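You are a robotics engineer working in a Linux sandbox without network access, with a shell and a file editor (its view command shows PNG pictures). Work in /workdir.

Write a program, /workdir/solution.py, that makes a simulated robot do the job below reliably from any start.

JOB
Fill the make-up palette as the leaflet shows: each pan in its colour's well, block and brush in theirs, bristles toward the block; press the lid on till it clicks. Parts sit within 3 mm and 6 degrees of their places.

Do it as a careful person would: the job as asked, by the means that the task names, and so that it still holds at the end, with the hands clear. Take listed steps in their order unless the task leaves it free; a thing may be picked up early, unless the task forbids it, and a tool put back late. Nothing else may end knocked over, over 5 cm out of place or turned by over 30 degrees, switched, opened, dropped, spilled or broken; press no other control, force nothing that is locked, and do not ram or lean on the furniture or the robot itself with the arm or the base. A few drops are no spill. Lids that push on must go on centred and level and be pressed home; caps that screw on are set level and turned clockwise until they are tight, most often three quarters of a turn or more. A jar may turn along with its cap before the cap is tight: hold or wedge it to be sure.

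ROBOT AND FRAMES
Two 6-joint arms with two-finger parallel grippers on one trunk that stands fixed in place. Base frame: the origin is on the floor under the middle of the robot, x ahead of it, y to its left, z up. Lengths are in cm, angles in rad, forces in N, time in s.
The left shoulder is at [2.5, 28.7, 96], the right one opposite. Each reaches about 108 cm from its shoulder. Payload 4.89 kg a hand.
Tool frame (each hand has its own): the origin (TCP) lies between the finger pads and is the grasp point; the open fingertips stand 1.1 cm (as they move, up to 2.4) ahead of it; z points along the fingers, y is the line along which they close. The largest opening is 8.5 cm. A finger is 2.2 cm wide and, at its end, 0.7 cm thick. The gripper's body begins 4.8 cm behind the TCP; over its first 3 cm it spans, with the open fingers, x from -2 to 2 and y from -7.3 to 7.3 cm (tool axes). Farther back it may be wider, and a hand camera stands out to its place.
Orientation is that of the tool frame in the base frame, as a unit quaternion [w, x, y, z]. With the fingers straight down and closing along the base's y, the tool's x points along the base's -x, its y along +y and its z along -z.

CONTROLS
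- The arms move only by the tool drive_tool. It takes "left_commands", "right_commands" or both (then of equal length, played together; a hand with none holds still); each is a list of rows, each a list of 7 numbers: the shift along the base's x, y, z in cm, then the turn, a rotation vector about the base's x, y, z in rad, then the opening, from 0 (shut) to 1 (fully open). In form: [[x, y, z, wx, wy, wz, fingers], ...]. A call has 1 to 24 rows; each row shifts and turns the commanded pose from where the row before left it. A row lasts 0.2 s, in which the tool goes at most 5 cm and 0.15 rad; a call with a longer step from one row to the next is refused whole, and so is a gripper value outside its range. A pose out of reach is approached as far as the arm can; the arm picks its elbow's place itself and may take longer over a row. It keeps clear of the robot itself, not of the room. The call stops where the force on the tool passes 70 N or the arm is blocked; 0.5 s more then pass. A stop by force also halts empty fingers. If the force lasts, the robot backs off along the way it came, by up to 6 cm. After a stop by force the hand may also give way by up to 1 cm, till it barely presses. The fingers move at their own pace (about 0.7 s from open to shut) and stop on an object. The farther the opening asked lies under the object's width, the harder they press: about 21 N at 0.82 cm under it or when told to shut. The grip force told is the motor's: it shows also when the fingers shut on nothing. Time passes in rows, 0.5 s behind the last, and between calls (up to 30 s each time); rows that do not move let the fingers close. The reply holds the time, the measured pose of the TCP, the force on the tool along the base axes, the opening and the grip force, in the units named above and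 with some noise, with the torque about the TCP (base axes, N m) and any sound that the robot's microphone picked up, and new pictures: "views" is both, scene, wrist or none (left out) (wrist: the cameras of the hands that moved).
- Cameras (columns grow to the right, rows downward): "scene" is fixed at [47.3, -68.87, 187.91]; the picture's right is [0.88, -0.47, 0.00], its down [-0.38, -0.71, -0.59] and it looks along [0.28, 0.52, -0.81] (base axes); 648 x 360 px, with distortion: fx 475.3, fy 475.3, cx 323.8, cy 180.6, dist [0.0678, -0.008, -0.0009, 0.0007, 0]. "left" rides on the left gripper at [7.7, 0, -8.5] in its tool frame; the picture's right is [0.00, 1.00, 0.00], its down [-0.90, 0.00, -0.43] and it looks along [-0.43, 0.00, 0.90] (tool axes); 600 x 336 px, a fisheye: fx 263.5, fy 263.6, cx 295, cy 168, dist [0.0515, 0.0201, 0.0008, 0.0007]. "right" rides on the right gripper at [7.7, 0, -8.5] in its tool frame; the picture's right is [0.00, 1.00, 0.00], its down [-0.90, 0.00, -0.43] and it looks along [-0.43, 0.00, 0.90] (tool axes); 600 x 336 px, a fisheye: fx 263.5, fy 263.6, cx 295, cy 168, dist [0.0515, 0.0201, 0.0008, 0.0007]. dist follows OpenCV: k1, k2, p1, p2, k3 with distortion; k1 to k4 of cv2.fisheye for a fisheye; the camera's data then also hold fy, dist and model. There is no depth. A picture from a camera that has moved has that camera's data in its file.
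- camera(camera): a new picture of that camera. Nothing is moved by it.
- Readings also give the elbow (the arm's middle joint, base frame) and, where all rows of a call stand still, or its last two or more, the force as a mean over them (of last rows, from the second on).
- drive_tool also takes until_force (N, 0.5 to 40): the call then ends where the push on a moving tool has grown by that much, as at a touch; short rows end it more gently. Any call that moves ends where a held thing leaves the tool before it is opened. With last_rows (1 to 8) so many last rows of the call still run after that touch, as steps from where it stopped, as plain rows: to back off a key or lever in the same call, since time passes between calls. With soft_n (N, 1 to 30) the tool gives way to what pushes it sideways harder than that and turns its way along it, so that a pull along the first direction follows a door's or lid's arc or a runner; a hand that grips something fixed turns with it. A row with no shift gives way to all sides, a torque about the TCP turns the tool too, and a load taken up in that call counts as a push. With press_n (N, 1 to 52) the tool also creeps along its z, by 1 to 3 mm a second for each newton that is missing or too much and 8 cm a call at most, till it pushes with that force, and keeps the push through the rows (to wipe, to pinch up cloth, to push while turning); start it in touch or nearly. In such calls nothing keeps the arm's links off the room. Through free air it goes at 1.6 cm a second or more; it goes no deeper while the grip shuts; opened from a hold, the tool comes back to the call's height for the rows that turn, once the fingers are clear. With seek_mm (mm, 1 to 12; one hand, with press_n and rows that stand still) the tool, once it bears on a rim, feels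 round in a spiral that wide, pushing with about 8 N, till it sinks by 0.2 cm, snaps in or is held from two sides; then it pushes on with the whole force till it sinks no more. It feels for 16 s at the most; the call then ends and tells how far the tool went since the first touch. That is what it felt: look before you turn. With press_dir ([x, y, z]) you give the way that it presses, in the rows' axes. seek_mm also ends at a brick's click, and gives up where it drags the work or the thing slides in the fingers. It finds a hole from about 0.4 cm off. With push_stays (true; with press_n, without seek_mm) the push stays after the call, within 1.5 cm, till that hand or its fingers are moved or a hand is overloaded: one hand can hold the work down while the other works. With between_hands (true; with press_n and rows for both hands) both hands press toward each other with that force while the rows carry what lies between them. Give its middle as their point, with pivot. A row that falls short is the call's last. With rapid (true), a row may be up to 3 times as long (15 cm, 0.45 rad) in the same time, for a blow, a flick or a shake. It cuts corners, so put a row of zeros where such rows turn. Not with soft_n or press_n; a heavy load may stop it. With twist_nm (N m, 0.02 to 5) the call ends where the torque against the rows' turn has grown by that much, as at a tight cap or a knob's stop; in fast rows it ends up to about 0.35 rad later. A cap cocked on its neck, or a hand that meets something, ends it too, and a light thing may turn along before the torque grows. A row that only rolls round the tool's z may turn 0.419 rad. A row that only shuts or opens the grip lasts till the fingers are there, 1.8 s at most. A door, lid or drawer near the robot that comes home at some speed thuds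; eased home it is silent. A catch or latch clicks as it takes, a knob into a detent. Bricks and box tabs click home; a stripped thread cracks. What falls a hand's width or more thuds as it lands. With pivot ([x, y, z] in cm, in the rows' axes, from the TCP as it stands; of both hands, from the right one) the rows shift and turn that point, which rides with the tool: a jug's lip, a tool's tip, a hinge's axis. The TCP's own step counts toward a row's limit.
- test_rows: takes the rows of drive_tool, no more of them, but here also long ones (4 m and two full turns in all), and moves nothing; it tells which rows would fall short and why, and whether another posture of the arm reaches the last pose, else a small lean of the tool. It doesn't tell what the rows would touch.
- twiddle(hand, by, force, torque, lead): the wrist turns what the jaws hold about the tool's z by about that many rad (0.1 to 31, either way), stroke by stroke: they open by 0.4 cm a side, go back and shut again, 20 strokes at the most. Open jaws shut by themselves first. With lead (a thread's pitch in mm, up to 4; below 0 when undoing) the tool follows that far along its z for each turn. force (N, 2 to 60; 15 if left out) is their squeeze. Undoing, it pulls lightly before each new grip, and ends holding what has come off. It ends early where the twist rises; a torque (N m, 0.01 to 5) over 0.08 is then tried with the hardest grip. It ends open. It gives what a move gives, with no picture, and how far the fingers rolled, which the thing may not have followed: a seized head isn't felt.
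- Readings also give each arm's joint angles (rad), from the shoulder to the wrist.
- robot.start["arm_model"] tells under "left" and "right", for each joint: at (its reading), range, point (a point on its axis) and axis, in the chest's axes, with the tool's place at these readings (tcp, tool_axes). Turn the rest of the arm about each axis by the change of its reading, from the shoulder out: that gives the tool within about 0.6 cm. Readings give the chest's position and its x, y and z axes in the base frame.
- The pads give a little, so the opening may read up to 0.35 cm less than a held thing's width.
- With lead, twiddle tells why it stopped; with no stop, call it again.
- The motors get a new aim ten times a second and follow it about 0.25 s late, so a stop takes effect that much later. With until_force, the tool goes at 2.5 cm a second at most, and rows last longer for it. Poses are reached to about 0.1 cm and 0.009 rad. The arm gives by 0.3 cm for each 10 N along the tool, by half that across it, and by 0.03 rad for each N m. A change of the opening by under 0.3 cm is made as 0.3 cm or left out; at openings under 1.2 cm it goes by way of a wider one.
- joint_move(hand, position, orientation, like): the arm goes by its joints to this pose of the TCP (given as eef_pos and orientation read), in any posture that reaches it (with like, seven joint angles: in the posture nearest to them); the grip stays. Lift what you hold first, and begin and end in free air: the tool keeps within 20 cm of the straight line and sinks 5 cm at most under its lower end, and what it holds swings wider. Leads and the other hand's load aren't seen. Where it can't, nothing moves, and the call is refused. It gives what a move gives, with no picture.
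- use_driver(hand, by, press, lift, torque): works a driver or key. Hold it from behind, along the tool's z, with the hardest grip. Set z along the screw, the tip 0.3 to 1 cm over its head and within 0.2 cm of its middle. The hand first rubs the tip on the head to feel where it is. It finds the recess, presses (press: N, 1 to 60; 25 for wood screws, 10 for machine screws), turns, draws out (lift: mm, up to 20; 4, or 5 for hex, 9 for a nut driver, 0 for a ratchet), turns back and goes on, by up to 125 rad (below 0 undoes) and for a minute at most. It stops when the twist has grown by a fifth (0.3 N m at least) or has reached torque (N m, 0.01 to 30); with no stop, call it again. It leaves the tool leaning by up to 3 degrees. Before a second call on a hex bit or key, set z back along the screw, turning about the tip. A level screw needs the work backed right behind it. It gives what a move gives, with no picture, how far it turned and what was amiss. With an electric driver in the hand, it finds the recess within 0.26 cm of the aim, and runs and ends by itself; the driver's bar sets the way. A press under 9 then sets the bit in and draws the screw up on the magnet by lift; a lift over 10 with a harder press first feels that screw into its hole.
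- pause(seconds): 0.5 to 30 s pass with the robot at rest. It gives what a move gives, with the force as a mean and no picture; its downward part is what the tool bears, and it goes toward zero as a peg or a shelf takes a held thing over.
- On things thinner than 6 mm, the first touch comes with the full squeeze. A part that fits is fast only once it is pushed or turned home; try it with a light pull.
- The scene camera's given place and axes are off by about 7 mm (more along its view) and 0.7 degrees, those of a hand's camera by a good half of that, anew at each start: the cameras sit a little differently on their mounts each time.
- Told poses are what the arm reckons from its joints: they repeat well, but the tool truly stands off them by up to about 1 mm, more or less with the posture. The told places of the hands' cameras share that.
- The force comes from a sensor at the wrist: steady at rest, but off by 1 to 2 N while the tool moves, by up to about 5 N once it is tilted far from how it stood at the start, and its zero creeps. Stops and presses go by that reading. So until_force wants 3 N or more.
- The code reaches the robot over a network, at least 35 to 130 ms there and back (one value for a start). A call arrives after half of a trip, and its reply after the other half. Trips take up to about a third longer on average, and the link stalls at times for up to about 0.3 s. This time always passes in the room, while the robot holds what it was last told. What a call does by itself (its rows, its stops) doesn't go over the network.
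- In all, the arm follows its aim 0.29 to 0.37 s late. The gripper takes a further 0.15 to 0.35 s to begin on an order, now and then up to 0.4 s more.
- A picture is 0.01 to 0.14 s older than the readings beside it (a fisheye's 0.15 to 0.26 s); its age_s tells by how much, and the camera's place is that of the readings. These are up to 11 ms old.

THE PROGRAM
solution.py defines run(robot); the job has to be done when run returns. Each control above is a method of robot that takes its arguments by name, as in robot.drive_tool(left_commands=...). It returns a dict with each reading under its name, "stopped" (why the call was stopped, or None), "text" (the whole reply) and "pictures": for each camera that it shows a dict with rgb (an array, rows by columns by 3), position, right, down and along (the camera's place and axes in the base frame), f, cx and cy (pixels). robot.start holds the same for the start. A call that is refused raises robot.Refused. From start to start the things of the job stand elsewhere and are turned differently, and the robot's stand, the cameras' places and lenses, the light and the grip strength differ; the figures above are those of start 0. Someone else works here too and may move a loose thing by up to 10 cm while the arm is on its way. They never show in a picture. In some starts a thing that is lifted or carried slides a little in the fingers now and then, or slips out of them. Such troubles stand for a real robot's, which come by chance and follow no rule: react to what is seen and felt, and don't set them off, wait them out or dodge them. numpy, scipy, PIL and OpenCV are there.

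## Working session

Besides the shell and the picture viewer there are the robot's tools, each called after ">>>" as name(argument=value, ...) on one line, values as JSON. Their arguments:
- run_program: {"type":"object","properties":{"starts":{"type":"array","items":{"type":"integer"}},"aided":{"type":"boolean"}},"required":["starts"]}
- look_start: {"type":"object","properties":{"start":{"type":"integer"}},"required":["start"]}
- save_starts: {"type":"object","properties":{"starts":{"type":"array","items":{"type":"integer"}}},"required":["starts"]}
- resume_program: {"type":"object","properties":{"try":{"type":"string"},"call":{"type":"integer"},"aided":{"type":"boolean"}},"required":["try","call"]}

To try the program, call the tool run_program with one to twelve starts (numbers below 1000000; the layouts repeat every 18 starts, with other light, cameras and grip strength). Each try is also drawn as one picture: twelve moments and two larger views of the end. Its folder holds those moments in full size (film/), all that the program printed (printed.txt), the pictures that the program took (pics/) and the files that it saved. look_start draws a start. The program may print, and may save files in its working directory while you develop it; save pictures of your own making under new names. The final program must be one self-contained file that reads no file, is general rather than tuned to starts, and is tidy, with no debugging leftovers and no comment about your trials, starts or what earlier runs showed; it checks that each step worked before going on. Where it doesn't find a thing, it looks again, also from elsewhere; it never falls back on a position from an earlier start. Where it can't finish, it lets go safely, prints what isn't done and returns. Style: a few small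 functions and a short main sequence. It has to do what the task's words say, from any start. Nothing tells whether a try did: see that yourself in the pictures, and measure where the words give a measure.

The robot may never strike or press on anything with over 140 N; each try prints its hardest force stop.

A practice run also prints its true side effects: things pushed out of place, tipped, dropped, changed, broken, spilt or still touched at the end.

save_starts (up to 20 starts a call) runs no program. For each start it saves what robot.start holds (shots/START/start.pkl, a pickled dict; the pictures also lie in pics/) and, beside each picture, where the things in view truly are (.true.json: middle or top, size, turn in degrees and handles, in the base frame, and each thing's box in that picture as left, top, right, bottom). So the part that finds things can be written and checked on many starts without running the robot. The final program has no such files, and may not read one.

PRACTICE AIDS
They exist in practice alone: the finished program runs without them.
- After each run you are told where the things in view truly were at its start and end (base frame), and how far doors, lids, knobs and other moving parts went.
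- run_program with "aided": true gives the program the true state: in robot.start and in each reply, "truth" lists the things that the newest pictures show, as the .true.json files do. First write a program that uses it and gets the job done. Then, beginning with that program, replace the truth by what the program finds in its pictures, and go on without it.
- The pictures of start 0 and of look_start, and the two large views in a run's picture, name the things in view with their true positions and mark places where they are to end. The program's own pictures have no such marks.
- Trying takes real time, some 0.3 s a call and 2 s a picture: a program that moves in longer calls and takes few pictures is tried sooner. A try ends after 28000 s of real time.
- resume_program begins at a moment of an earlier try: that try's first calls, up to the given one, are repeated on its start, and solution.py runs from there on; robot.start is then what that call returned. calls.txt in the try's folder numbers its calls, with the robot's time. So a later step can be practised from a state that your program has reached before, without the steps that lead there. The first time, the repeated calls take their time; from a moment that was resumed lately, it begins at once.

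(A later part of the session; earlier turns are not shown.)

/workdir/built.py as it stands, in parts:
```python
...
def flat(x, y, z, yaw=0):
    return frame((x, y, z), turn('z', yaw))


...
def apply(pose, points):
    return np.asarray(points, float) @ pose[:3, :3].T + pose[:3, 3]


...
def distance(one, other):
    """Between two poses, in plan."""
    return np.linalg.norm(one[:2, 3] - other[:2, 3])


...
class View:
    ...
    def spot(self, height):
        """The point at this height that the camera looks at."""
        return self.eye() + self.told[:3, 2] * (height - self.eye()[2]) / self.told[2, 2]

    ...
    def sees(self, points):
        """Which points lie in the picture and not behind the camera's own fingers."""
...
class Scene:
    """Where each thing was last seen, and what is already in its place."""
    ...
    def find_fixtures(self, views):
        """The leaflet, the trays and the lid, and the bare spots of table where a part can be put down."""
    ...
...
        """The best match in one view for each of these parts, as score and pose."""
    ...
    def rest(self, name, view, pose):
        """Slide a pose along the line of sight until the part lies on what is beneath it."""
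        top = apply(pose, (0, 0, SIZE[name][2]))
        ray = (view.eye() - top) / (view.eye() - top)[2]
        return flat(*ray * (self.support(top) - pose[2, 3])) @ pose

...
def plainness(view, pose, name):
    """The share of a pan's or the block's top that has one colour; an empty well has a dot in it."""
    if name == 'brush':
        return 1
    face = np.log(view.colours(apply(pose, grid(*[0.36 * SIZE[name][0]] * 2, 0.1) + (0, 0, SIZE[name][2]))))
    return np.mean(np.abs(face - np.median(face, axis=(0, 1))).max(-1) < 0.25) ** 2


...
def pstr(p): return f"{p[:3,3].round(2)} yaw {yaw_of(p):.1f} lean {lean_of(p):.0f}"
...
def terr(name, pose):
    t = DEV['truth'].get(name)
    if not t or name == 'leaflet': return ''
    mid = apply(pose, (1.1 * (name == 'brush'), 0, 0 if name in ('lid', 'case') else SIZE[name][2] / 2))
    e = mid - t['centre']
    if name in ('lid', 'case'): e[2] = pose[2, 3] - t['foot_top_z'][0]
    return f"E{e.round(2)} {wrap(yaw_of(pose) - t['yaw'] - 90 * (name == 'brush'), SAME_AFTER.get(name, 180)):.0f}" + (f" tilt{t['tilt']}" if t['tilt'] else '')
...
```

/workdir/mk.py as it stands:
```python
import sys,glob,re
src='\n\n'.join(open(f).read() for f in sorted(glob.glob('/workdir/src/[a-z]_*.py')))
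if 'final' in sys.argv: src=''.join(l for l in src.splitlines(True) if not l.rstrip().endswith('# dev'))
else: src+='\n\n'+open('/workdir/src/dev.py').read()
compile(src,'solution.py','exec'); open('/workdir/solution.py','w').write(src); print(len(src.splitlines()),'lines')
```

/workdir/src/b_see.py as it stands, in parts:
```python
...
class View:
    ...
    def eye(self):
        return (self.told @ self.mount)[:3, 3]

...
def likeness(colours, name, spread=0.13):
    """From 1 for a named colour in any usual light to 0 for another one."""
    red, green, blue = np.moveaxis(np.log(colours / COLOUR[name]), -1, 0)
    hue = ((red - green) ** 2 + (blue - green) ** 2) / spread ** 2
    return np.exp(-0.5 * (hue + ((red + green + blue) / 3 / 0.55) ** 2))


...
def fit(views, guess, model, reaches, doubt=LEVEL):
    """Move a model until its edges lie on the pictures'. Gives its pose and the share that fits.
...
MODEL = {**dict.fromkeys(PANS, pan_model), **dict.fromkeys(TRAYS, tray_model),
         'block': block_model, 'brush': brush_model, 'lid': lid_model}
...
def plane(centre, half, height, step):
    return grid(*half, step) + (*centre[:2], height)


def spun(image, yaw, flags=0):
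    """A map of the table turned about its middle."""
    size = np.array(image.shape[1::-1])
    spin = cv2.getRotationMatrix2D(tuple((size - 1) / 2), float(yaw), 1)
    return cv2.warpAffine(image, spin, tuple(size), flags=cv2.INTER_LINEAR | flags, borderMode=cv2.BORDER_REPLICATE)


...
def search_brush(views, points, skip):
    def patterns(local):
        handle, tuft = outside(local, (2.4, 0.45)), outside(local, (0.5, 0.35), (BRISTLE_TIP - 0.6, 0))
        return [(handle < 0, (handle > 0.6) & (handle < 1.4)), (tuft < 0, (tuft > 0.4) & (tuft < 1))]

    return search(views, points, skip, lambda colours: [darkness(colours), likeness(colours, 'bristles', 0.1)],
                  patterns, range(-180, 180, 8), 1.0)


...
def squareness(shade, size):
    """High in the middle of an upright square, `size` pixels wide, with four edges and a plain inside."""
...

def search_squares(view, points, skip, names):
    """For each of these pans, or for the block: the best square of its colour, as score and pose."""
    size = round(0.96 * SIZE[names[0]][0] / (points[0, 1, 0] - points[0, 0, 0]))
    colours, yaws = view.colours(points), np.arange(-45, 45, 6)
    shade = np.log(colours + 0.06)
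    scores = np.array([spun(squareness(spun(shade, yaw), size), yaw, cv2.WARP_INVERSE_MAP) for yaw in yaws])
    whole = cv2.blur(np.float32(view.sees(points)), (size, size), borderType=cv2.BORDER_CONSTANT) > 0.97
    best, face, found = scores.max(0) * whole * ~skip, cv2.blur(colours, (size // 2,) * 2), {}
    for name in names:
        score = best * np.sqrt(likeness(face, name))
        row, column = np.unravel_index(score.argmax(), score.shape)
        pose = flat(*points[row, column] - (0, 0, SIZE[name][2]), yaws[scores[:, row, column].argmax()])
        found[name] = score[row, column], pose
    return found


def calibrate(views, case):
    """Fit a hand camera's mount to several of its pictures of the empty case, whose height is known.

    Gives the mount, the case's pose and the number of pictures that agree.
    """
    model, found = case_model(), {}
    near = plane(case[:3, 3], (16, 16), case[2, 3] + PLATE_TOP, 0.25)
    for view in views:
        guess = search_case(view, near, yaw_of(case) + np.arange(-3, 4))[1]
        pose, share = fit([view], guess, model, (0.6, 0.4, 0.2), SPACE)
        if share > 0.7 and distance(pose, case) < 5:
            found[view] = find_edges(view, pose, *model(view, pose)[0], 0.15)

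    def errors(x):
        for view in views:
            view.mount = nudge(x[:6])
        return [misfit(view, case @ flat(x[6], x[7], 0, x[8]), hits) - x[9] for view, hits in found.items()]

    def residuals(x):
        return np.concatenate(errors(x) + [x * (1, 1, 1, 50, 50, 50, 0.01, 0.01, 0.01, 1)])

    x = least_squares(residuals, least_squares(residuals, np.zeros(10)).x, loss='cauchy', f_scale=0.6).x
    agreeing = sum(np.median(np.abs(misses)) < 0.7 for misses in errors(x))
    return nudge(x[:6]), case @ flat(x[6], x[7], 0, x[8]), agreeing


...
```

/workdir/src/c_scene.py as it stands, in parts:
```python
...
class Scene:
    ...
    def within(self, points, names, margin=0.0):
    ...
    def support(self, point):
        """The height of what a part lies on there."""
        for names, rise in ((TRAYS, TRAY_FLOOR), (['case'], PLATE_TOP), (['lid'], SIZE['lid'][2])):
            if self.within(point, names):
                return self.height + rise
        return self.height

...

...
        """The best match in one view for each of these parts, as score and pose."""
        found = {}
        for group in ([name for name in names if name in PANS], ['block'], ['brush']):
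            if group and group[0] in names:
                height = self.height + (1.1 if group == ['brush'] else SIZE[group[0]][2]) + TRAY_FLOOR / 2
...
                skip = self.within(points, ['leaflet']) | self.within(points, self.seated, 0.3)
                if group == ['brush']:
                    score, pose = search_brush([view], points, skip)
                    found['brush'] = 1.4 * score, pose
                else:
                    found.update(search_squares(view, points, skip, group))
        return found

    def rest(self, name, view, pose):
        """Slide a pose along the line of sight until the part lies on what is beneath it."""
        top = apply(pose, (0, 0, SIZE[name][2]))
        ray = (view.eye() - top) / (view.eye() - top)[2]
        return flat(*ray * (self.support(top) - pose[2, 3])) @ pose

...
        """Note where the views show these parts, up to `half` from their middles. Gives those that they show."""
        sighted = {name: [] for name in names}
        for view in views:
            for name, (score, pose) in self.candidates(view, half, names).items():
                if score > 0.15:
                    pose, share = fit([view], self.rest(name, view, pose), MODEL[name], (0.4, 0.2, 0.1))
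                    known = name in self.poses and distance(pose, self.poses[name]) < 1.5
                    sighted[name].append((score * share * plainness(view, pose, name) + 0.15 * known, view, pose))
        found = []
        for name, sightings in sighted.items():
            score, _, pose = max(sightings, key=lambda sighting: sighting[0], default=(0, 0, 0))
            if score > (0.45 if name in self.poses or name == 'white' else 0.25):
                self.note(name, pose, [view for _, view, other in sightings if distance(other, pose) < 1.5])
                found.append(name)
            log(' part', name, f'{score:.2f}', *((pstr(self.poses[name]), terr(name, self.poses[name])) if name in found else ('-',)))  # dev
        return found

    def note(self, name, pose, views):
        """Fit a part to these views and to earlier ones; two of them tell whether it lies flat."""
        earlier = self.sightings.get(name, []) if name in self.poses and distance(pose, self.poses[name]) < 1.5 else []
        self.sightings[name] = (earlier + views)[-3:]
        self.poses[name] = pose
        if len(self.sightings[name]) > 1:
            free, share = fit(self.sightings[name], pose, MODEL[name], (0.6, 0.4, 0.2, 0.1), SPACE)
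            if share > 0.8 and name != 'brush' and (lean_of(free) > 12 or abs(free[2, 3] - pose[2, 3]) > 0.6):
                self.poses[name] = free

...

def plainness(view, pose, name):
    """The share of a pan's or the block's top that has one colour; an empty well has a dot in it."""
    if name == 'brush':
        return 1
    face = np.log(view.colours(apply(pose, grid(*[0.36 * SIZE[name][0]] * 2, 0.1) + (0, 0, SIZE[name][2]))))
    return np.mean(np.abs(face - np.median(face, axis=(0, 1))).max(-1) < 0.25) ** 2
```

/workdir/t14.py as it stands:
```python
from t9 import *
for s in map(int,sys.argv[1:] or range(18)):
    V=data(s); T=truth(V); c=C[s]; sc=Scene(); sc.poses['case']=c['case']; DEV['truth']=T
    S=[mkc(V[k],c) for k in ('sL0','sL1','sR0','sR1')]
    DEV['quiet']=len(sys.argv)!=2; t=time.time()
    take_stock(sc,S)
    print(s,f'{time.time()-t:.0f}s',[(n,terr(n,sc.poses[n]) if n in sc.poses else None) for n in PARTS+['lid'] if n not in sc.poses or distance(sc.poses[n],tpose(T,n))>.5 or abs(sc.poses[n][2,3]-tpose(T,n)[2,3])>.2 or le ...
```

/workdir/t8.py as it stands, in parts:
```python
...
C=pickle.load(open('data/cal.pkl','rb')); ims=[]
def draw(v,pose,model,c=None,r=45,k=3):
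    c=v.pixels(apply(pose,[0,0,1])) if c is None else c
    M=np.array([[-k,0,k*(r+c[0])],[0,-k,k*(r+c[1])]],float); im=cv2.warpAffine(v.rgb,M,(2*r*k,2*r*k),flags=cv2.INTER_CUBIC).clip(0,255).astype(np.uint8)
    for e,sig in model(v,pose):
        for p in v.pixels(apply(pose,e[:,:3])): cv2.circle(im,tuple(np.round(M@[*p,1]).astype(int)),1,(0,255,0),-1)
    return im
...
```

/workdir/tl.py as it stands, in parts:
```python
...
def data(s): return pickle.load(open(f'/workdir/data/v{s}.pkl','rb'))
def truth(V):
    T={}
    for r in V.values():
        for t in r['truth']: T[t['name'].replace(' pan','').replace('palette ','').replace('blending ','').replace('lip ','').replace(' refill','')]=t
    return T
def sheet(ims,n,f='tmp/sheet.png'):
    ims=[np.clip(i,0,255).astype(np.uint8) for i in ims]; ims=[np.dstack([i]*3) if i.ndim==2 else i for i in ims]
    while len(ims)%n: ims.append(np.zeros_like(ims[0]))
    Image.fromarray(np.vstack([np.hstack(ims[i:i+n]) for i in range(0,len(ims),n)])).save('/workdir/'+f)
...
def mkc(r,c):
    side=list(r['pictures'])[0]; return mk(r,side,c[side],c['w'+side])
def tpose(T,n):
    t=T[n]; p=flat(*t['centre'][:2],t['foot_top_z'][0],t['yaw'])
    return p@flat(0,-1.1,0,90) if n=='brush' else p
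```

```bash
cd /workdir && cat > t15.py <<'EOF'
from t8 import *
ims=[]
for s,n in ((1,'white'),(3,'white'),(5,'white'),(11,'white'),(12,'white'),(15,'white'),(16,'white'),(5,'brush'),(7,'brush'),(14,'block')):
    V=data(s); T=truth(V); c=C[s]; sc=Scene(); sc.poses['case']=c['case']; DEV['truth']=T; DEV['quiet']=True
    S=[mkc(V[k],c) for k in ('sL0','sL1','sR0','sR1')]; sc.find_fixtures(S)
    txt=''
    for v in S:
        if not v.sees(tpose(T,n)[:3,3]) or np.abs(v.spot(75)-tpose(T,n)[:3,3])[1]>29: continue
        q,p=sc.candidates(v,(20,29),[n])[n]; p,sh=fit([v],sc.rest(n,v,p),MODEL[n],(.4,.2,.1))
        txt+=f' | {q:.2f} {sh:.2f} {plainness(v,p,n):.2f} {terr(n,p)}'; ims.append(draw(v,p,MODEL[n],r=40,k=2))
    print(s,n,txt)
sheet(ims,7)
EOF
python3 t15.py
```

```text
1 white  | 0.78 0.59 1.00 E[ 7.97 23.91  0.85] 44 | 0.79 0.55 1.00 E[13.01 24.04  0.85] 16
3 white  | 0.79 0.48 1.00 E[10.62 24.45  0.85] -41
5 white  | 0.81 0.61 1.00 E[ 4.71 27.34  0.85] -38 | 0.74 0.52 0.99 E[ 4.92 26.48  0.85] 10
11 white  | 0.65 0.55 1.00 E[ 6.73 29.93  0.85] -5 | 0.75 0.52 1.00 E[ 7.32 29.84  0.85] -5
12 white  | 0.78 0.55 1.00 E[ 8.35 26.33  0.85] 43
15 white  | 0.77 0.50 1.00 E[ 9.19 21.11  0.85] 37
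16 white  | 0.79 0.55 0.99 E[ 6.14 24.15  0.85] 39 | 0.78 0.55 1.00 E[10.84 24.52  0.85] 2
5 brush  | 0.61 0.39 1.00 E[0.2 0.5 0. ] 16
7 brush  | 0.12 0.48 1.00 E[-0.85  0.74  0.  ] 1 | 0.73 0.34 1.00 E[-0.17  0.43  0.  ] -12
14 block  | 0.35 0.46 0.84 E[ -1.69 -17.86   0.85] -7
```

View /workdir/tmp/sheet.png

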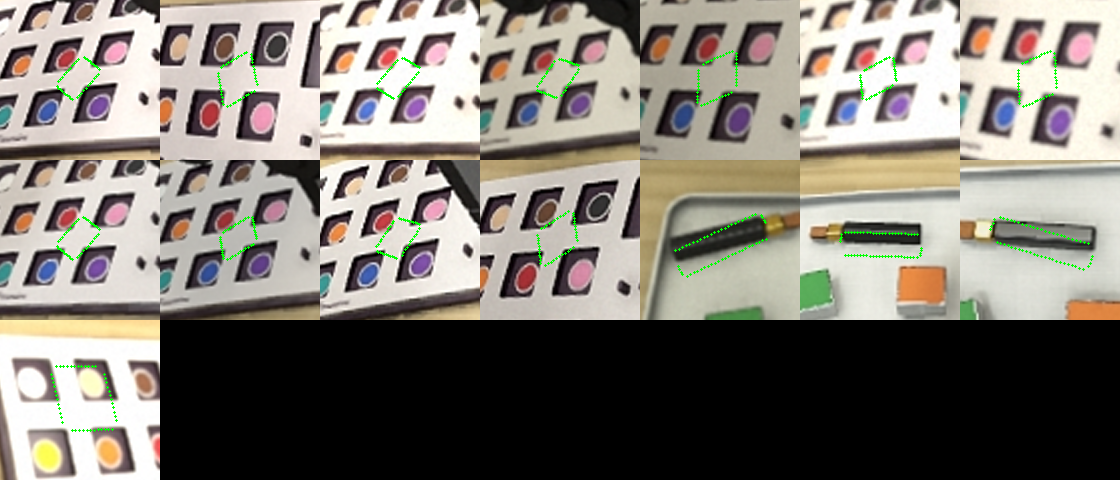

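```bash
cd /workdir && python3 - <<'EOF'
p='/workdir/src/b_see.py'; s=open(p).read()
s=s.replace("patterns, range(-180, 180, 8), 1.0)","patterns, range(-180, 180, 8), SIZE['brush'][2] / 2)")
a=s.index('def search_squares'); b=s.index('def calibrate')
s=s[:a]+'''def search_squares(view, points, zones, names):
    """For each of these pans, or for the block: the best square of its colour in each zone, as name, score and pose."""
    size = round(0.96 * SIZE[names[0]][0] / (points[0, 1, 0] - points[0, 0, 0]))
    colours, yaws = view.colours(points), np.arange(-45, 45, 6)
    shade = np.log(colours + 0.06)
    scores = np.array([spun(squareness(spun(shade, yaw), size), yaw, cv2.WARP_INVERSE_MAP) for yaw in yaws])
    whole = cv2.blur(np.float32(view.sees(points)), (size, size), borderType=cv2.BORDER_CONSTANT) > 0.97
    best, face = scores.max(0) * whole, cv2.blur(colours, (size // 2,) * 2)
    for name in names:
        for score in best * np.sqrt(likeness(face, name)) * zones:
            row, column = np.unravel_index(score.argmax(), score.shape)
            yaw = yaws[scores[:, row, column].argmax()]
            yield name, score[row, column], flat(*points[row, column] - (0, 0, SIZE[name][2]), yaw)


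'''+s[b:]
open(p,'w').write(s)
p='/workdir/src/c_scene.py'; s=open(p).read()
a=s.index('    def candidates'); b=s.index('    def note(')
s=s[:a]+'''    def candidates(self, view, half, names):
        """Likely places of these parts in one view, as name, score and pose."""
        for group in ([name for name in names if name in PANS], ['block'], ['brush']):
            if group and group[0] in names:
                height = self.height + TRAY_FLOOR / 2 + mark(group[0])
                points = plane(view.spot(height), half, height, 0.2 if group == ['brush'] else 0.1)
                skip = self.within(points, ['leaflet']) | self.within(points, self.seated, 0.3)
                if group == ['brush']:
                    score, pose = search_brush([view], points, skip)
                    yield 'brush', 1.4 * score, pose
                else:
                    case = self.within(points, ['case'])
                    yield from search_squares(view, points, np.array([case, ~case]) & ~skip, group)

    def rest(self, name, view, pose):
        """Slide a pose along the line of sight until the part lies on what is beneath it."""
        point = apply(pose, (0, 0, mark(name)))
        ray = (view.eye() - point) / (view.eye() - point)[2]
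        return flat(*ray * (self.support(point) - pose[2, 3])) @ pose

    def find_parts(self, views, half, names):
        """Note where the views show these parts, up to `half` from their middles. Gives those that they show."""
        sighted = {name: [] for name in names}
        for view in views:
            for name, score, pose in self.candidates(view, half, names):
                if score > 0.15:
                    reaches = (0.7,) * (name == 'brush') + (0.4, 0.2, 0.1)
                    pose, share = fit([view], self.rest(name, view, pose), MODEL[name], reaches)
                    known = name in self.poses and distance(pose, self.poses[name]) < 1.5
                    if share > 0.75 or not self.within(pose[:3, 3], ['case']):
                        sighted[name].append((score * share * plainness(view, pose, name) + 0.15 * known, view, pose))
        found = []
        for name, sightings in sighted.items():
            score, _, pose = max(sightings, key=lambda sighting: sighting[0], default=(0, 0, 0))
            if score > (0.35 if name in self.poses or name == 'white' else 0.2):
                self.note(name, pose, [view for _, view, other in sightings if distance(other, pose) < 1.5])
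                found.append(name)
            log(' part', name, f'{score:.2f}', *((pstr(self.poses[name]), terr(name, self.poses[name])) if name in found else ('-',)))  # dev
            DEV['score'] = {**DEV.get('score', {}), name: score}  # dev
        return found

'''+s[b:]
s=s.replace('''def plainness(view''','''def mark(name):
    """The height of what a search goes by: the brush's middle and the others' top."""
    return SIZE[name][2] / (2 if name == 'brush' else 1)


def plainness(view''')
open(p,'w').write(s)
s=open('t14.py').read()
s=s.replace("print(s,f'{time.time()-t:.0f}s',","print(s,f'{time.time()-t:.0f}s',{k:round(float(v),2) for k,v in DEV['score'].items() if v<.5},").replace(">.5 or abs",">.75 or abs")
open('t14.py','w').write(s)
EOF
(OMP_NUM_THREADS=1 python3 t14.py 0 1 2 3 4 5 6 7 8 > tmp/a.txt 2>&1 & OMP_NUM_THREADS=1 python3 t14.py 9 10 11 12 13 14 15 16 17 > tmp/b.txt 2>&1; wait); cat tmp/a.txt tmp/b.txt
```

```text
0 22s {} []
1 21s {} []
2 20s {'yellow': 0.27} []
3 21s {} []
4 21s {} [('brown', 'E[ 0.13  0.02 -0.07] 1 tilt31'), ('pink', 'E[0.18 0.1  0.  ] 2')]
5 21s {} [('brown', 'E[0.89 0.62 0.05] 2'), ('white', 'E[0.52 0.8  0.05] 2'), ('pink', 'E[0.4  0.77 0.05] 3'), ('orange', 'E[0.63 0.58 0.05] 1')]
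6 20s {'brush': 0.49} []
7 21s {} []
8 21s {'orange': 0.48} []
9 22s {} []
10 21s {} []
11 21s {'pink': 0.5, 'brush': 0.37} []
12 21s {} []
13 21s {} []
14 20s {'yellow': 0.26, 'block': 0.24} [('block', 'E[-17.04 -39.54  -0.35] -6')]
15 21s {} []
16 21s {} []
17 22s {} []
```

```bash
cd /workdir && python3 mk.py
```

```text
1250 lines
```

>>> run_program(starts=[0,1,3,7], aided=true)

```text
start 0: the program ran to its end; ended at 72 s after 19 calls; force stops 0; side effects: none; picture: runs/011_start0/film.png
truly, at the start (base frame, cm): palette case middle [94.5, 7.4, 75.0], turned -91.0 degrees; white pan middle [84.6, -30.4, 74.6], turned 144.0 degrees; beige pan middle [81.2, 44.2, 74.6], turned -21.0 degrees; brown pan middle [79.4, -29.9, 74.6], turned -173.0 degrees; black pan middle [91.9, 34.8, 75.0], turned -103.0 degrees; yellow pan middle [79.0, 36.5, 75.0], turned 167.0 degrees; orange pan middle [89.9, -30.3, 74.6], turned -83.0 degrees; red pan middle [90.2, 28.7, 75.0], turned -170.0 degrees; pink pan middle [86.1, -14.2, 75.0], turned -100.0 degrees; green pan middle [91.0, -14.9, 75.0], turned 160.0 degrees; teal pan middle [85.0, 28.1, 75.0], turned 99.0 degrees; blue pan middle [75.7, 41.9, 74.6], turned 95.0 degrees; purple pan middle [80.3, -14.2, 75.0], turned -91.0 degrees; blending block middle [97.2, 27.1, 75.1], turned -35.0 degrees; lip brush middle [96.8, -17.3, 75.0], turned -6.0 degrees; palette lid middle [73.9, 7.7, 75.9], turned -93.0 degrees
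truly, at the end (base frame, cm): palette case middle [94.5, 7.4, 75.0], turned -91.0 degrees; white pan middle [84.6, -30.4, 74.6], turned 144.0 degrees; beige pan middle [81.2, 44.2, 74.6], turned -21.0 degrees; brown pan middle [79.4, -29.9, 74.6], turned -173.0 degrees; black pan middle [91.9, 34.8, 75.0], turned -103.0 degrees; yellow pan middle [79.0, 36.5, 75.0], turned 167.0 degrees; orange pan middle [89.9, -30.3, 74.6], turned -83.0 degrees; red pan middle [90.2, 28.7, 75.0], turned -170.0 degrees; pink pan middle [86.1, -14.2, 75.0], turned -100.0 degrees; green pan middle [91.0, -14.9, 75.0], turned 160.0 degrees; teal pan middle [85.0, 28.1, 75.0], turned 99.0 degrees; blue pan middle [75.7, 41.9, 74.6], turned 95.0 degrees; purple pan middle [80.3, -14.2, 75.0], turned -91.0 degrees; blending block middle [97.2, 27.1, 75.1], turned -35.0 degrees; lip brush middle [96.8, -17.3, 75.0], turned -6.0 degrees; palette lid middle [73.9, 7.7, 75.9], turned -93.0 degrees
ght [ 0.55 -0.17  0.19] [-0.2 -1.   0.9] [94.64  7.42 74.02] yaw -92.2 lean 0 E[0.14 0.02 0.02] -1 3
 15   39s mount left [-0.09 -0.09 -0.14] [-0.2  0.6  0.2] [94.48  7.48 74.02] yaw -90.7 lean 0 E[-0.02  0.08  0.02] 0 3
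 17   45s keep leaflet 0.62 [105.48   6.73  74.02] yaw -1.0 lean 0 
 17   45s keep left tray 0.65 [88.43 31.6  74.02] yaw -90.0 lean 0 
 17   45s keep right tray 0.74 [ 88.75 -17.54  74.02] yaw -89.9 lean 0 
 17   45s keep lid 0.17 [97.46 -6.97 74.02] yaw -3.6 lean 0 E[ 23.56 -14.67   0.02] 89
 17   45s  part black 0.84 [91.8  34.89 74.42] yaw -13.6 lean 0 E[-0.1   0.09  0.07] -1
 17   45s  part brown 0.73 [ 79.35 -30.05  74.02] yaw 5.2 lean 0 E[-0.05 -0.15  0.07] -2
 17   45s  part beige 0.73 [81.04 44.16 74.02] yaw -20.5 lean 0 E[-0.16 -0.04  0.07] 0
 17   45s  part white 0.79 [ 84.46 -30.1   74.02] yaw -38.2 lean 0 E[-0.14  0.3   0.07] -2
 17   45s  part pink 0.71 [ 86.18 -14.44  74.42] yaw -11.0 lean 0 E[ 0.08 -0.24  0.07] -1
 17   45s  part red 0.81 [90.09 28.78 74.42] yaw 10.7 lean 0 E[-0.11  0.08  0.07] 1
 17   45s  part orange 0.51 [ 89.85 -30.23  74.02] yaw 5.8 lean 0 E[-0.05  0.07  0.07] -1
 17   45s  part yellow 0.74 [78.89 36.59 74.42] yaw -12.6 lean 0 E[-0.11  0.09  0.07] 0
 17   45s  part purple 0.75 [ 80.5  -14.24  74.42] yaw -1.6 lean 0 E[ 0.2  -0.04  0.07] -1
 17   45s  part blue 0.67 [75.57 41.98 74.02] yaw 5.2 lean 0 E[-0.13  0.08  0.07] 0
 17   45s  part teal 0.76 [84.89 28.22 74.42] yaw 9.3 lean 0 E[-0.11  0.12  0.07] 0
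 17   45s  part green 0.74 [ 91.21 -15.19  74.42] yaw -20.8 lean 0 E[ 0.21 -0.29  0.07] -1
 17   45s  part brush 0.74 [ 96.79 -18.42  74.42] yaw 83.0 lean 0 E[ 0.13 -0.03  0.02] -1
 17   45s  part block 0.71 [97.04 27.22 74.42] yaw -35.2 lean 0 E[-0.16  0.12  0.07] -0
 17   45s MOVE black L30/-14>-1c1.7
 18   69s Traceback (most recent call last):
  File "solution.py", line 1203, in run
    fill(arms)
    ~~~~^^^^^^
  File "solution.py", line 1190, in fill
    shift(arms, name, banned[name])
    ~~~~~^^^^^^^^^^^^^^^^^^^^^^^^^^
  File "solution.py", line 1158, in shift
    source = aim(move, name)
  File "solution.py", line 1062, in aim
    near = [other for other in scene.poses.keys() & PARTS - scene.seated if distance(scene.poses[other], move.source) < 6]
                                                    ~~~~~~^~~~~~~~~~~~~~
TypeError: unsupported operand type(s) for -: 'list' and 'set'

Not in place: black, brown, beige, white, pink, red, orange, yellow, purple, blue, teal, green, brush, block, lid

start 1: the program ran to its end; ended at 72 s after 19 calls; force stops 0; side effects: none; picture: runs/011_start1/film.png
truly, at the start (base frame, cm): palette case middle [86.7, 0.9, 75.0], turned -89.0 degrees; white pan middle [75.3, -25.8, 75.0], turned -77.0 degrees; beige pan middle [80.5, 39.3, 74.6], turned -44.0 degrees; brown pan middle [84.2, -33.0, 74.6], turned 25.0 degrees; black pan middle [86.9, 29.8, 75.0], turned -103.0 degrees; yellow pan middle [77.1, 28.8, 75.0], turned 93.0 degrees; orange pan middle [82.5, -26.1, 75.0], turned 159.0 degrees; red pan middle [87.8, 21.0, 75.0], turned 12.0 degrees; pink pan middle [81.1, -19.2, 75.0], turned -100.0 degrees; green pan middle [101.6, -23.3, 74.6], turned 88.0 degrees; teal pan middle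 [81.1, 23.2, 75.0], turned -89.0 degrees; blue pan middle [75.3, 23.2, 75.0], turned -78.0 degrees; purple pan middle [75.3, -19.2, 75.0], turned -91.0 degrees; blending block middle [91.8, 26.5, 75.1], turned -84.0 degrees; lip brush middle [91.8, -22.3, 75.0], turned -6.0 degrees; palette lid middle [68.5, 3.1, 75.9], turned -95.0 degrees
truly, at the end (base frame, cm): palette case middle [86.7, 0.9, 75.0], turned -89.0 degrees; white pan middle [75.3, -25.8, 75.0], turned -77.0 degrees; beige pan middle [80.5, 39.3, 74.6], turned -44.0 degrees; brown pan middle [84.2, -33.0, 74.6], turned 25.0 degrees; black pan middle [86.9, 29.8, 75.0], turned -103.0 degrees; yellow pan middle [77.1, 28.8, 75.0], turned 93.0 degrees; orange pan middle [82.5, -26.1, 75.0], turned 159.0 degrees; red pan middle [87.8, 21.0, 75.0], turned 12.0 degrees; pink pan middle [81.1, -19.2, 75.0], turned -100.0 degrees; green pan middle [101.6, -23.3, 74.6], turned 88.0 degrees; teal pan middle [81.1, 23.2, 75.0], turned -89.0 degrees; blue pan middle [75.3, 23.2, 75.0], turned -78.0 degrees; purple pan middle [75.3, -19.2, 75.0], turned -91.0 degrees; blending block middle [91.8, 26.5, 75.1], turned -84.0 degrees; lip brush middle [91.8, -22.3, 75.0], turned -6.0 degrees; palette lid middle [68.5, 3.1, 75.9], turned -95.0 degrees
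 mount right [ 0.32  0.08 -0.39] [ 0.4 -0.3 -0.3] [86.65  0.9  74.01] yaw -89.4 lean 0 E[-0.05  0.    0.01] -0 3
 15   40s mount left [-0.05  0.05 -0.17] [-0.   0.2 -0.1] [86.74  0.72 74.01] yaw -89.1 lean 0 E[ 0.04 -0.18  0.01] -0 3
 17   45s keep leaflet 0.54 [98.49  6.72 74.01] yaw 0.0 lean 0 
 17   45s keep left tray 0.79 [83.54 26.3  74.01] yaw -90.0 lean 0 
 17   45s keep right tray 0.76 [ 83.45 -22.51  74.01] yaw -90.0 lean 0 
 17   45s keep lid 0.39 [68.53  2.98 74.01] yaw 85.1 lean 0 E[ 0.03 -0.12  0.01] 0
 17   45s  part black 0.85 [86.92 29.62 74.41] yaw -11.4 lean 0 E[ 0.02 -0.18  0.06] 2
 17   45s  part brown 0.73 [ 84.03 -33.07  74.01] yaw 24.4 lean 0 E[-0.17 -0.07  0.06] -1
 17   45s  part beige 0.70 [80.47 39.11 74.01] yaw -42.7 lean 0 E[-0.03 -0.19  0.06] 1
 17   45s  part white 0.79 [ 75.11 -25.81  74.41] yaw 13.0 lean 0 E[-0.19 -0.01  0.06] 0
 17   45s  part pink 0.71 [ 80.88 -19.31  74.41] yaw -10.3 lean 0 E[-0.22 -0.11  0.06] -0
 17   45s  part red 0.80 [87.83 20.78 74.41] yaw 11.6 lean 0 E[ 0.03 -0.22  0.06] -0
 17   45s  part orange 0.69 [ 82.37 -26.17  74.41] yaw -22.1 lean 0 E[-0.13 -0.07  0.06] -1
 17   45s  part yellow 0.57 [77.13 28.64 74.41] yaw 5.5 lean 0 E[ 0.03 -0.16  0.06] 3
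 17   45s  part purple 0.77 [ 75.17 -19.21  74.41] yaw -0.9 lean 0 E[-0.13 -0.01  0.06] 0
 17   45s  part blue 0.78 [75.32 23.01 74.41] yaw 11.6 lean 0 E[ 0.02 -0.19  0.06] -0
 17   45s  part teal 0.69 [81.12 23.   74.41] yaw 1.9 lean 0 E[ 0.02 -0.2   0.06] 1
 17   45s  part green 0.68 [101.5  -23.33  74.01] yaw -4.3 lean 0 E[-0.1  -0.03  0.06] -2
 17   45s  part brush 0.82 [ 91.57 -23.39  74.41] yaw 83.9 lean 0 E[-0.11  0.01  0.01] -0
 17   45s  part block 0.66 [91.73 26.3  74.41] yaw 6.3 lean 0 E[-0.07 -0.2   0.06] 0
 17   45s MOVE black L15/-11>1c0.5
 18   70s Traceback (most recent call last):
  File "solution.py", line 1203, in run
    fill(arms)
    ~~~~^^^^^^
  File "solution.py", line 1190, in fill
    shift(arms, name, banned[name])
    ~~~~~^^^^^^^^^^^^^^^^^^^^^^^^^^
  File "solution.py", line 1158, in shift
    source = aim(move, name)
  File "solution.py", line 1062, in aim
    near = [other for other in scene.poses.keys() & PARTS - scene.seated if distance(scene.poses[other], move.source) < 6]
                                                    ~~~~~~^~~~~~~~~~~~~~
TypeError: unsupported operand type(s) for -: 'list' and 'set'

Not in place: black, brown, beige, white, pink, red, orange, yellow, purple, blue, teal, green, brush, block, lid

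start 3: the program ran to its end; ended at 70 s after 19 calls; force stops 0; side effects: none; picture: runs/011_start3/film.png
truly, at the start (base frame, cm): palette case middle [88.6, 13.0, 75.0], turned -93.0 degrees; white pan middle [74.7, -14.0, 75.0], turned -77.0 degrees; beige pan middle [81.7, 49.1, 74.6], turned -172.0 degrees; brown pan middle [84.8, -23.4, 74.6], turned 154.0 degrees; black pan middle [84.8, 39.4, 75.0], turned -136.0 degrees; yellow pan middle [73.6, 41.5, 75.0], turned 19.0 degrees; orange pan middle [78.9, -25.8, 74.6], turned 45.0 degrees; red pan middle [86.9, 33.2, 75.0], turned -81.0 degrees; pink pan middle [81.1, -9.2, 75.0], turned -100.0 degrees; green pan middle [96.8, -3.7, 74.6], turned -150.0 degrees; teal pan middle [81.1, 33.2, 75.0], turned -89.0 degrees; blue pan middle [75.3, 33.2, 75.0], turned -78.0 degrees; purple pan middle [75.3, -9.2, 75.0], turned -91.0 degrees; blending block middle [92.3, 31.1, 75.1], turned 90.0 degrees; lip brush middle [97.5, -12.1, 74.6], turned 175.0 degrees; palette lid middle [68.4, 13.5, 75.9], turned -83.0 degrees
truly, at the end (base frame, cm): palette case middle [88.6, 13.0, 75.0], turned -93.0 degrees; white pan middle [74.7, -14.0, 75.0], turned -77.0 degrees; beige pan middle [81.7, 49.1, 74.6], turned -172.0 degrees; brown pan middle [84.8, -23.4, 74.6], turned 154.0 degrees; black pan middle [84.8, 39.4, 75.0], turned -136.0 degrees; yellow pan middle [73.6, 41.5, 75.0], turned 19.0 degrees; orange pan middle [78.9, -25.8, 74.6], turned 45.0 degrees; red pan middle [86.9, 33.2, 75.0], turned -81.0 degrees; pink pan middle [81.1, -9.2, 75.0], turned -100.0 degrees; green pan middle [96.8, -3.7, 74.6], turned -150.0 degrees; teal pan middle [81.1, 33.2, 75.0], turned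 -89.0 degrees; blue pan middle [75.3, 33.2, 75.0], turned -78.0 degrees; purple pan middle [75.3, -9.2, 75.0], turned -91.0 degrees; blending block middle [92.3, 31.1, 75.1], turned 90.0 degrees; lip brush middle [97.5, -12.1, 74.6], turned 175.0 degrees; palette lid middle [68.4, 13.5, 75.9], turned -83.0 degrees
 0.8, 0.2]
  9   20s mount right [ 0.29 -0.35  0.05] [ 0.2 -0.8  0.8] [88.74 13.05 74.08] yaw -93.8 lean 0 E[0.14 0.05 0.08] -1 3
 15   37s mount left [-0.29  0.25  0.02] [-0.3 -0.  -0. ] [88.59 13.12 74.08] yaw -92.7 lean 0 E[-0.01  0.12  0.08] 0 3
 17   42s keep leaflet 0.55 [100.34  11.87  74.08] yaw 0.0 lean 0 
 17   42s keep left tray 0.65 [83.59 36.53 74.08] yaw -90.0 lean 0 
 17   42s keep right tray 0.77 [ 83.75 -12.61  74.08] yaw -90.2 lean 0 
 17   42s keep lid 0.26 [68.42 13.5  74.08] yaw -83.3 lean 0 E[ 0.02 -0.    0.08] -0
 17   42s  part black 0.82 [84.82 39.43 74.48] yaw -45.0 lean 0 E[0.02 0.03 0.13] 1
 17   42s  part brown 0.67 [ 84.82 -23.5   74.08] yaw -26.9 lean 0 E[ 0.02 -0.1   0.13] -1
 17   42s  part beige 0.68 [81.58 49.09 74.08] yaw 6.9 lean 0 E[-0.12 -0.01  0.13] -1
 17   42s  part white 0.73 [ 74.87 -14.1   74.48] yaw 12.6 lean 0 E[ 0.17 -0.1   0.13] -0
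 17   42s  part pink 0.68 [81.33 -9.41 74.48] yaw -10.2 lean 0 E[ 0.23 -0.21  0.13] -0
 17   42s  part red 0.79 [86.92 33.23 74.48] yaw 8.5 lean 0 E[0.02 0.03 0.13] -0
 17   42s  part orange 0.49 [ 79.02 -26.15  74.08] yaw -45.6 lean 0 E[ 0.12 -0.35  0.13] -1
 17   42s  part yellow 0.77 [73.6  41.57 74.48] yaw 18.4 lean 0 E[0.   0.07 0.13] -1
 17   42s  part purple 0.72 [75.58 -9.32 74.48] yaw -1.3 lean 0 E[ 0.28 -0.12  0.13] -0
 17   42s  part blue 0.78 [75.31 33.21 74.48] yaw 11.1 lean 0 E[0.01 0.01 0.13] -1
 17   42s  part teal 0.73 [81.1  33.24 74.48] yaw 1.0 lean 0 E[0.   0.04 0.13] 0
 17   42s  part green 0.59 [97.12 -3.85 74.08] yaw 28.5 lean 0 E[ 0.32 -0.15  0.13] -2
 17   42s  part brush 0.79 [ 97.82 -11.19  74.08] yaw -95.5 lean 0 E[ 0.22 -0.19  0.08] -0
 17   42s  part block 0.82 [92.25 31.17 74.48] yaw 0.3 lean 0 E[-0.05  0.07  0.13] 0
 17   42s MOVE black L5/45>-3c0.3
 18   67s Traceback (most recent call last):
  File "solution.py", line 1203, in run
    fill(arms)
    ~~~~^^^^^^
  File "solution.py", line 1190, in fill
    shift(arms, name, banned[name])
    ~~~~~^^^^^^^^^^^^^^^^^^^^^^^^^^
  File "solution.py", line 1158, in shift
    source = aim(move, name)
  File "solution.py", line 1062, in aim
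    near = [other for other in scene.poses.keys() & PARTS - scene.seated if distance(scene.poses[other], move.source) < 6]
                                                    ~~~~~~^~~~~~~~~~~~~~
TypeError: unsupported operand type(s) for -: 'list' and 'set'

Not in place: black, brown, beige, white, pink, red, orange, yellow, purple, blue, teal, green, brush, block, lid

start 7: the program ran to its end; ended at 72 s after 19 calls; force stops 0; side effects: none; picture: runs/011_start7/film.png
truly, at the start (base frame, cm): palette case middle [88.4, 14.6, 75.0], turned -90.0 degrees; white pan middle [83.7, -20.2, 74.6], turned -47.0 degrees; beige pan middle [80.4, 52.3, 74.6], turned -169.0 degrees; brown pan middle [80.0, -11.7, 75.0], turned -74.0 degrees; black pan middle [85.1, 44.4, 75.0], turned -1.0 degrees; yellow pan middle [75.3, 44.8, 75.0], turned -87.0 degrees; orange pan middle [85.8, -11.5, 75.0], turned -92.0 degrees; red pan middle [86.9, 38.2, 75.0], turned -81.0 degrees; pink pan middle [79.8, -5.1, 75.0], turned -98.0 degrees; green pan middle [85.6, -4.9, 75.0], turned -77.0 degrees; teal pan middle [81.1, 38.2, 75.0], turned -89.0 degrees; blue pan middle [73.5, 37.6, 75.0], turned -83.0 degrees; purple pan middle [74.0, -5.3, 75.0], turned -89.0 degrees; blending block middle [91.8, 41.5, 75.1], turned -84.0 degrees; lip brush middle [90.6, -7.9, 75.0], turned -4.0 degrees; palette lid middle [69.9, 18.8, 75.9], turned -92.0 degrees
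truly, at the end (base frame, cm): palette case middle [88.4, 14.6, 75.0], turned -90.0 degrees; white pan middle [83.7, -20.2, 74.6], turned -47.0 degrees; beige pan middle [80.4, 52.3, 74.6], turned -169.0 degrees; brown pan middle [80.0, -11.7, 75.0], turned -74.0 degrees; black pan middle [85.1, 44.4, 75.0], turned -1.0 degrees; yellow pan middle [75.3, 44.8, 75.0], turned -87.0 degrees; orange pan middle [85.8, -11.5, 75.0], turned -92.0 degrees; red pan middle [86.9, 38.2, 75.0], turned -81.0 degrees; pink pan middle [79.8, -5.1, 75.0], turned -98.0 degrees; green pan middle [85.6, -4.9, 75.0], turned -77.0 degrees; teal pan middle [81.1, 38.2, 75.0], turned -89.0 degrees; blue pan middle [73.5, 37.6, 75.0], turned -83.0 degrees; purple pan middle [74.0, -5.3, 75.0], turned -89.0 degrees; blending block middle [91.8, 41.5, 75.1], turned -84.0 degrees; lip brush middle [90.6, -7.9, 75.0], turned -4.0 degrees; palette lid middle [69.9, 18.8, 75.9], turned -92.0 degrees
 0.] [0.4, 0.8, -0.2]
  9   22s mount right [ 0.38 -0.15  0.35] [-0.2 -0.5  0.9] [88.47 14.74 74.06] yaw -90.9 lean 0 E[0.07 0.14 0.06] -1 3
 15   40s mount left [ 0.24 -0.21  0.21] [-0.3 -0.2 -0. ] [88.35 14.68 74.06] yaw -90.1 lean 0 E[-0.05  0.08  0.06] -0 3
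 17   45s keep leaflet 0.50 [99.6  15.93 74.06] yaw 0.0 lean 0 
 17   45s keep left tray 0.74 [83.45 41.5  74.06] yaw -90.3 lean 0 
 17   45s keep right tray 0.74 [82.44 -8.25 74.06] yaw -88.4 lean 0 
 17   45s keep lid 0.25 [69.69 18.81 74.06] yaw -92.7 lean 0 E[-0.21  0.01  0.06] -1
 17   45s  part black 0.82 [84.98 44.47 74.46] yaw -0.9 lean 0 E[-0.12  0.07  0.11] 0
 17   45s  part brown 0.73 [ 80.06 -11.74  74.46] yaw 15.5 lean 0 E[ 0.06 -0.04  0.11] -0
 17   45s  part beige 0.65 [80.34 52.37 74.06] yaw 11.0 lean 0 E[-0.06  0.07  0.11] 0
 17   45s  part white 0.82 [ 83.68 -20.01  74.06] yaw 41.8 lean 0 E[-0.02  0.19  0.11] -1
 17   45s  part pink 0.71 [79.82 -5.18 74.46] yaw -8.0 lean 0 E[ 0.02 -0.08  0.11] -0
 17   45s  part red 0.81 [86.79 38.22 74.46] yaw 8.5 lean 0 E[-0.11  0.02  0.11] -0
 17   45s  part orange 0.76 [ 85.89 -11.38  74.46] yaw -3.4 lean 0 E[0.09 0.12 0.11] -1
 17   45s  part yellow 0.72 [75.27 44.85 74.46] yaw 2.3 lean 0 E[-0.03  0.05  0.11] -1
 17   45s  part purple 0.80 [74.13 -5.19 74.46] yaw 0.7 lean 0 E[0.13 0.11 0.11] -0
 17   45s  part blue 0.82 [73.39 37.65 74.46] yaw 7.3 lean 0 E[-0.11  0.05  0.11] 0
 17   45s  part teal 0.76 [80.97 38.24 74.46] yaw 1.2 lean 0 E[-0.13  0.04  0.11] 0
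 17   45s  part green 0.82 [85.71 -5.01 74.46] yaw 12.2 lean 0 E[ 0.11 -0.11  0.11] -1
 17   45s  part brush 0.68 [90.64 -8.84 74.46] yaw 85.2 lean 0 E[0.13 0.16 0.06] -1
 17   45s  part block 0.62 [91.6  41.49 74.46] yaw 6.3 lean 0 E[-0.2  -0.01  0.11] 0
 17   45s MOVE black L5/-1>-0c0.2
 18   69s Traceback (most recent call last):
  File "solution.py", line 1203, in run
    fill(arms)
    ~~~~^^^^^^
  File "solution.py", line 1190, in fill
    shift(arms, name, banned[name])
    ~~~~~^^^^^^^^^^^^^^^^^^^^^^^^^^
  File "solution.py", line 1158, in shift
    source = aim(move, name)
  File "solution.py", line 1062, in aim
    near = [other for other in scene.poses.keys() & PARTS - scene.seated if distance(scene.poses[other], move.source) < 6]
                                                    ~~~~~~^~~~~~~~~~~~~~
TypeError: unsupported operand type(s) for -: 'list' and 'set'

Not in place: black, brown, beige, white, pink, red, orange, yellow, purple, blue, teal, green, brush, block, lid
```

```bash
cd /workdir; ls runs/011_start0 runs/011_start0/pics | head -50; python3 - <<'EOF'
from tl import *
fs=sorted(glob.glob('runs/011_start0/pics/*.png')); fs=[f for f in fs if '000' not in f]
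sheet([cv2.resize(np.array(Image.open(f).convert('RGB'))[::-1,::-1],(400,224),interpolation=cv2.INTER_AREA) for f in fs],3)
EOF
```

```text
runs/011_start0:
calls.txt
film
film.png
pics
printed.txt
solution.py

runs/011_start0/pics:
000_left.json
000_left.png
000_right.json
000_right.png
000_scene.json
000_scene.png
002_right.json
002_right.png
009_right.json
009_right.png
010_right.json
010_right.png
012_right.json
012_right.png
013_right.json
013_right.png
015_right.json
015_right.png
017_left.json
017_left.png
019_left.json
019_left.png
020_left.json
020_left.png
022_left.json
022_left.png
023_left.json
023_left.png
025_left.json
025_left.png
```

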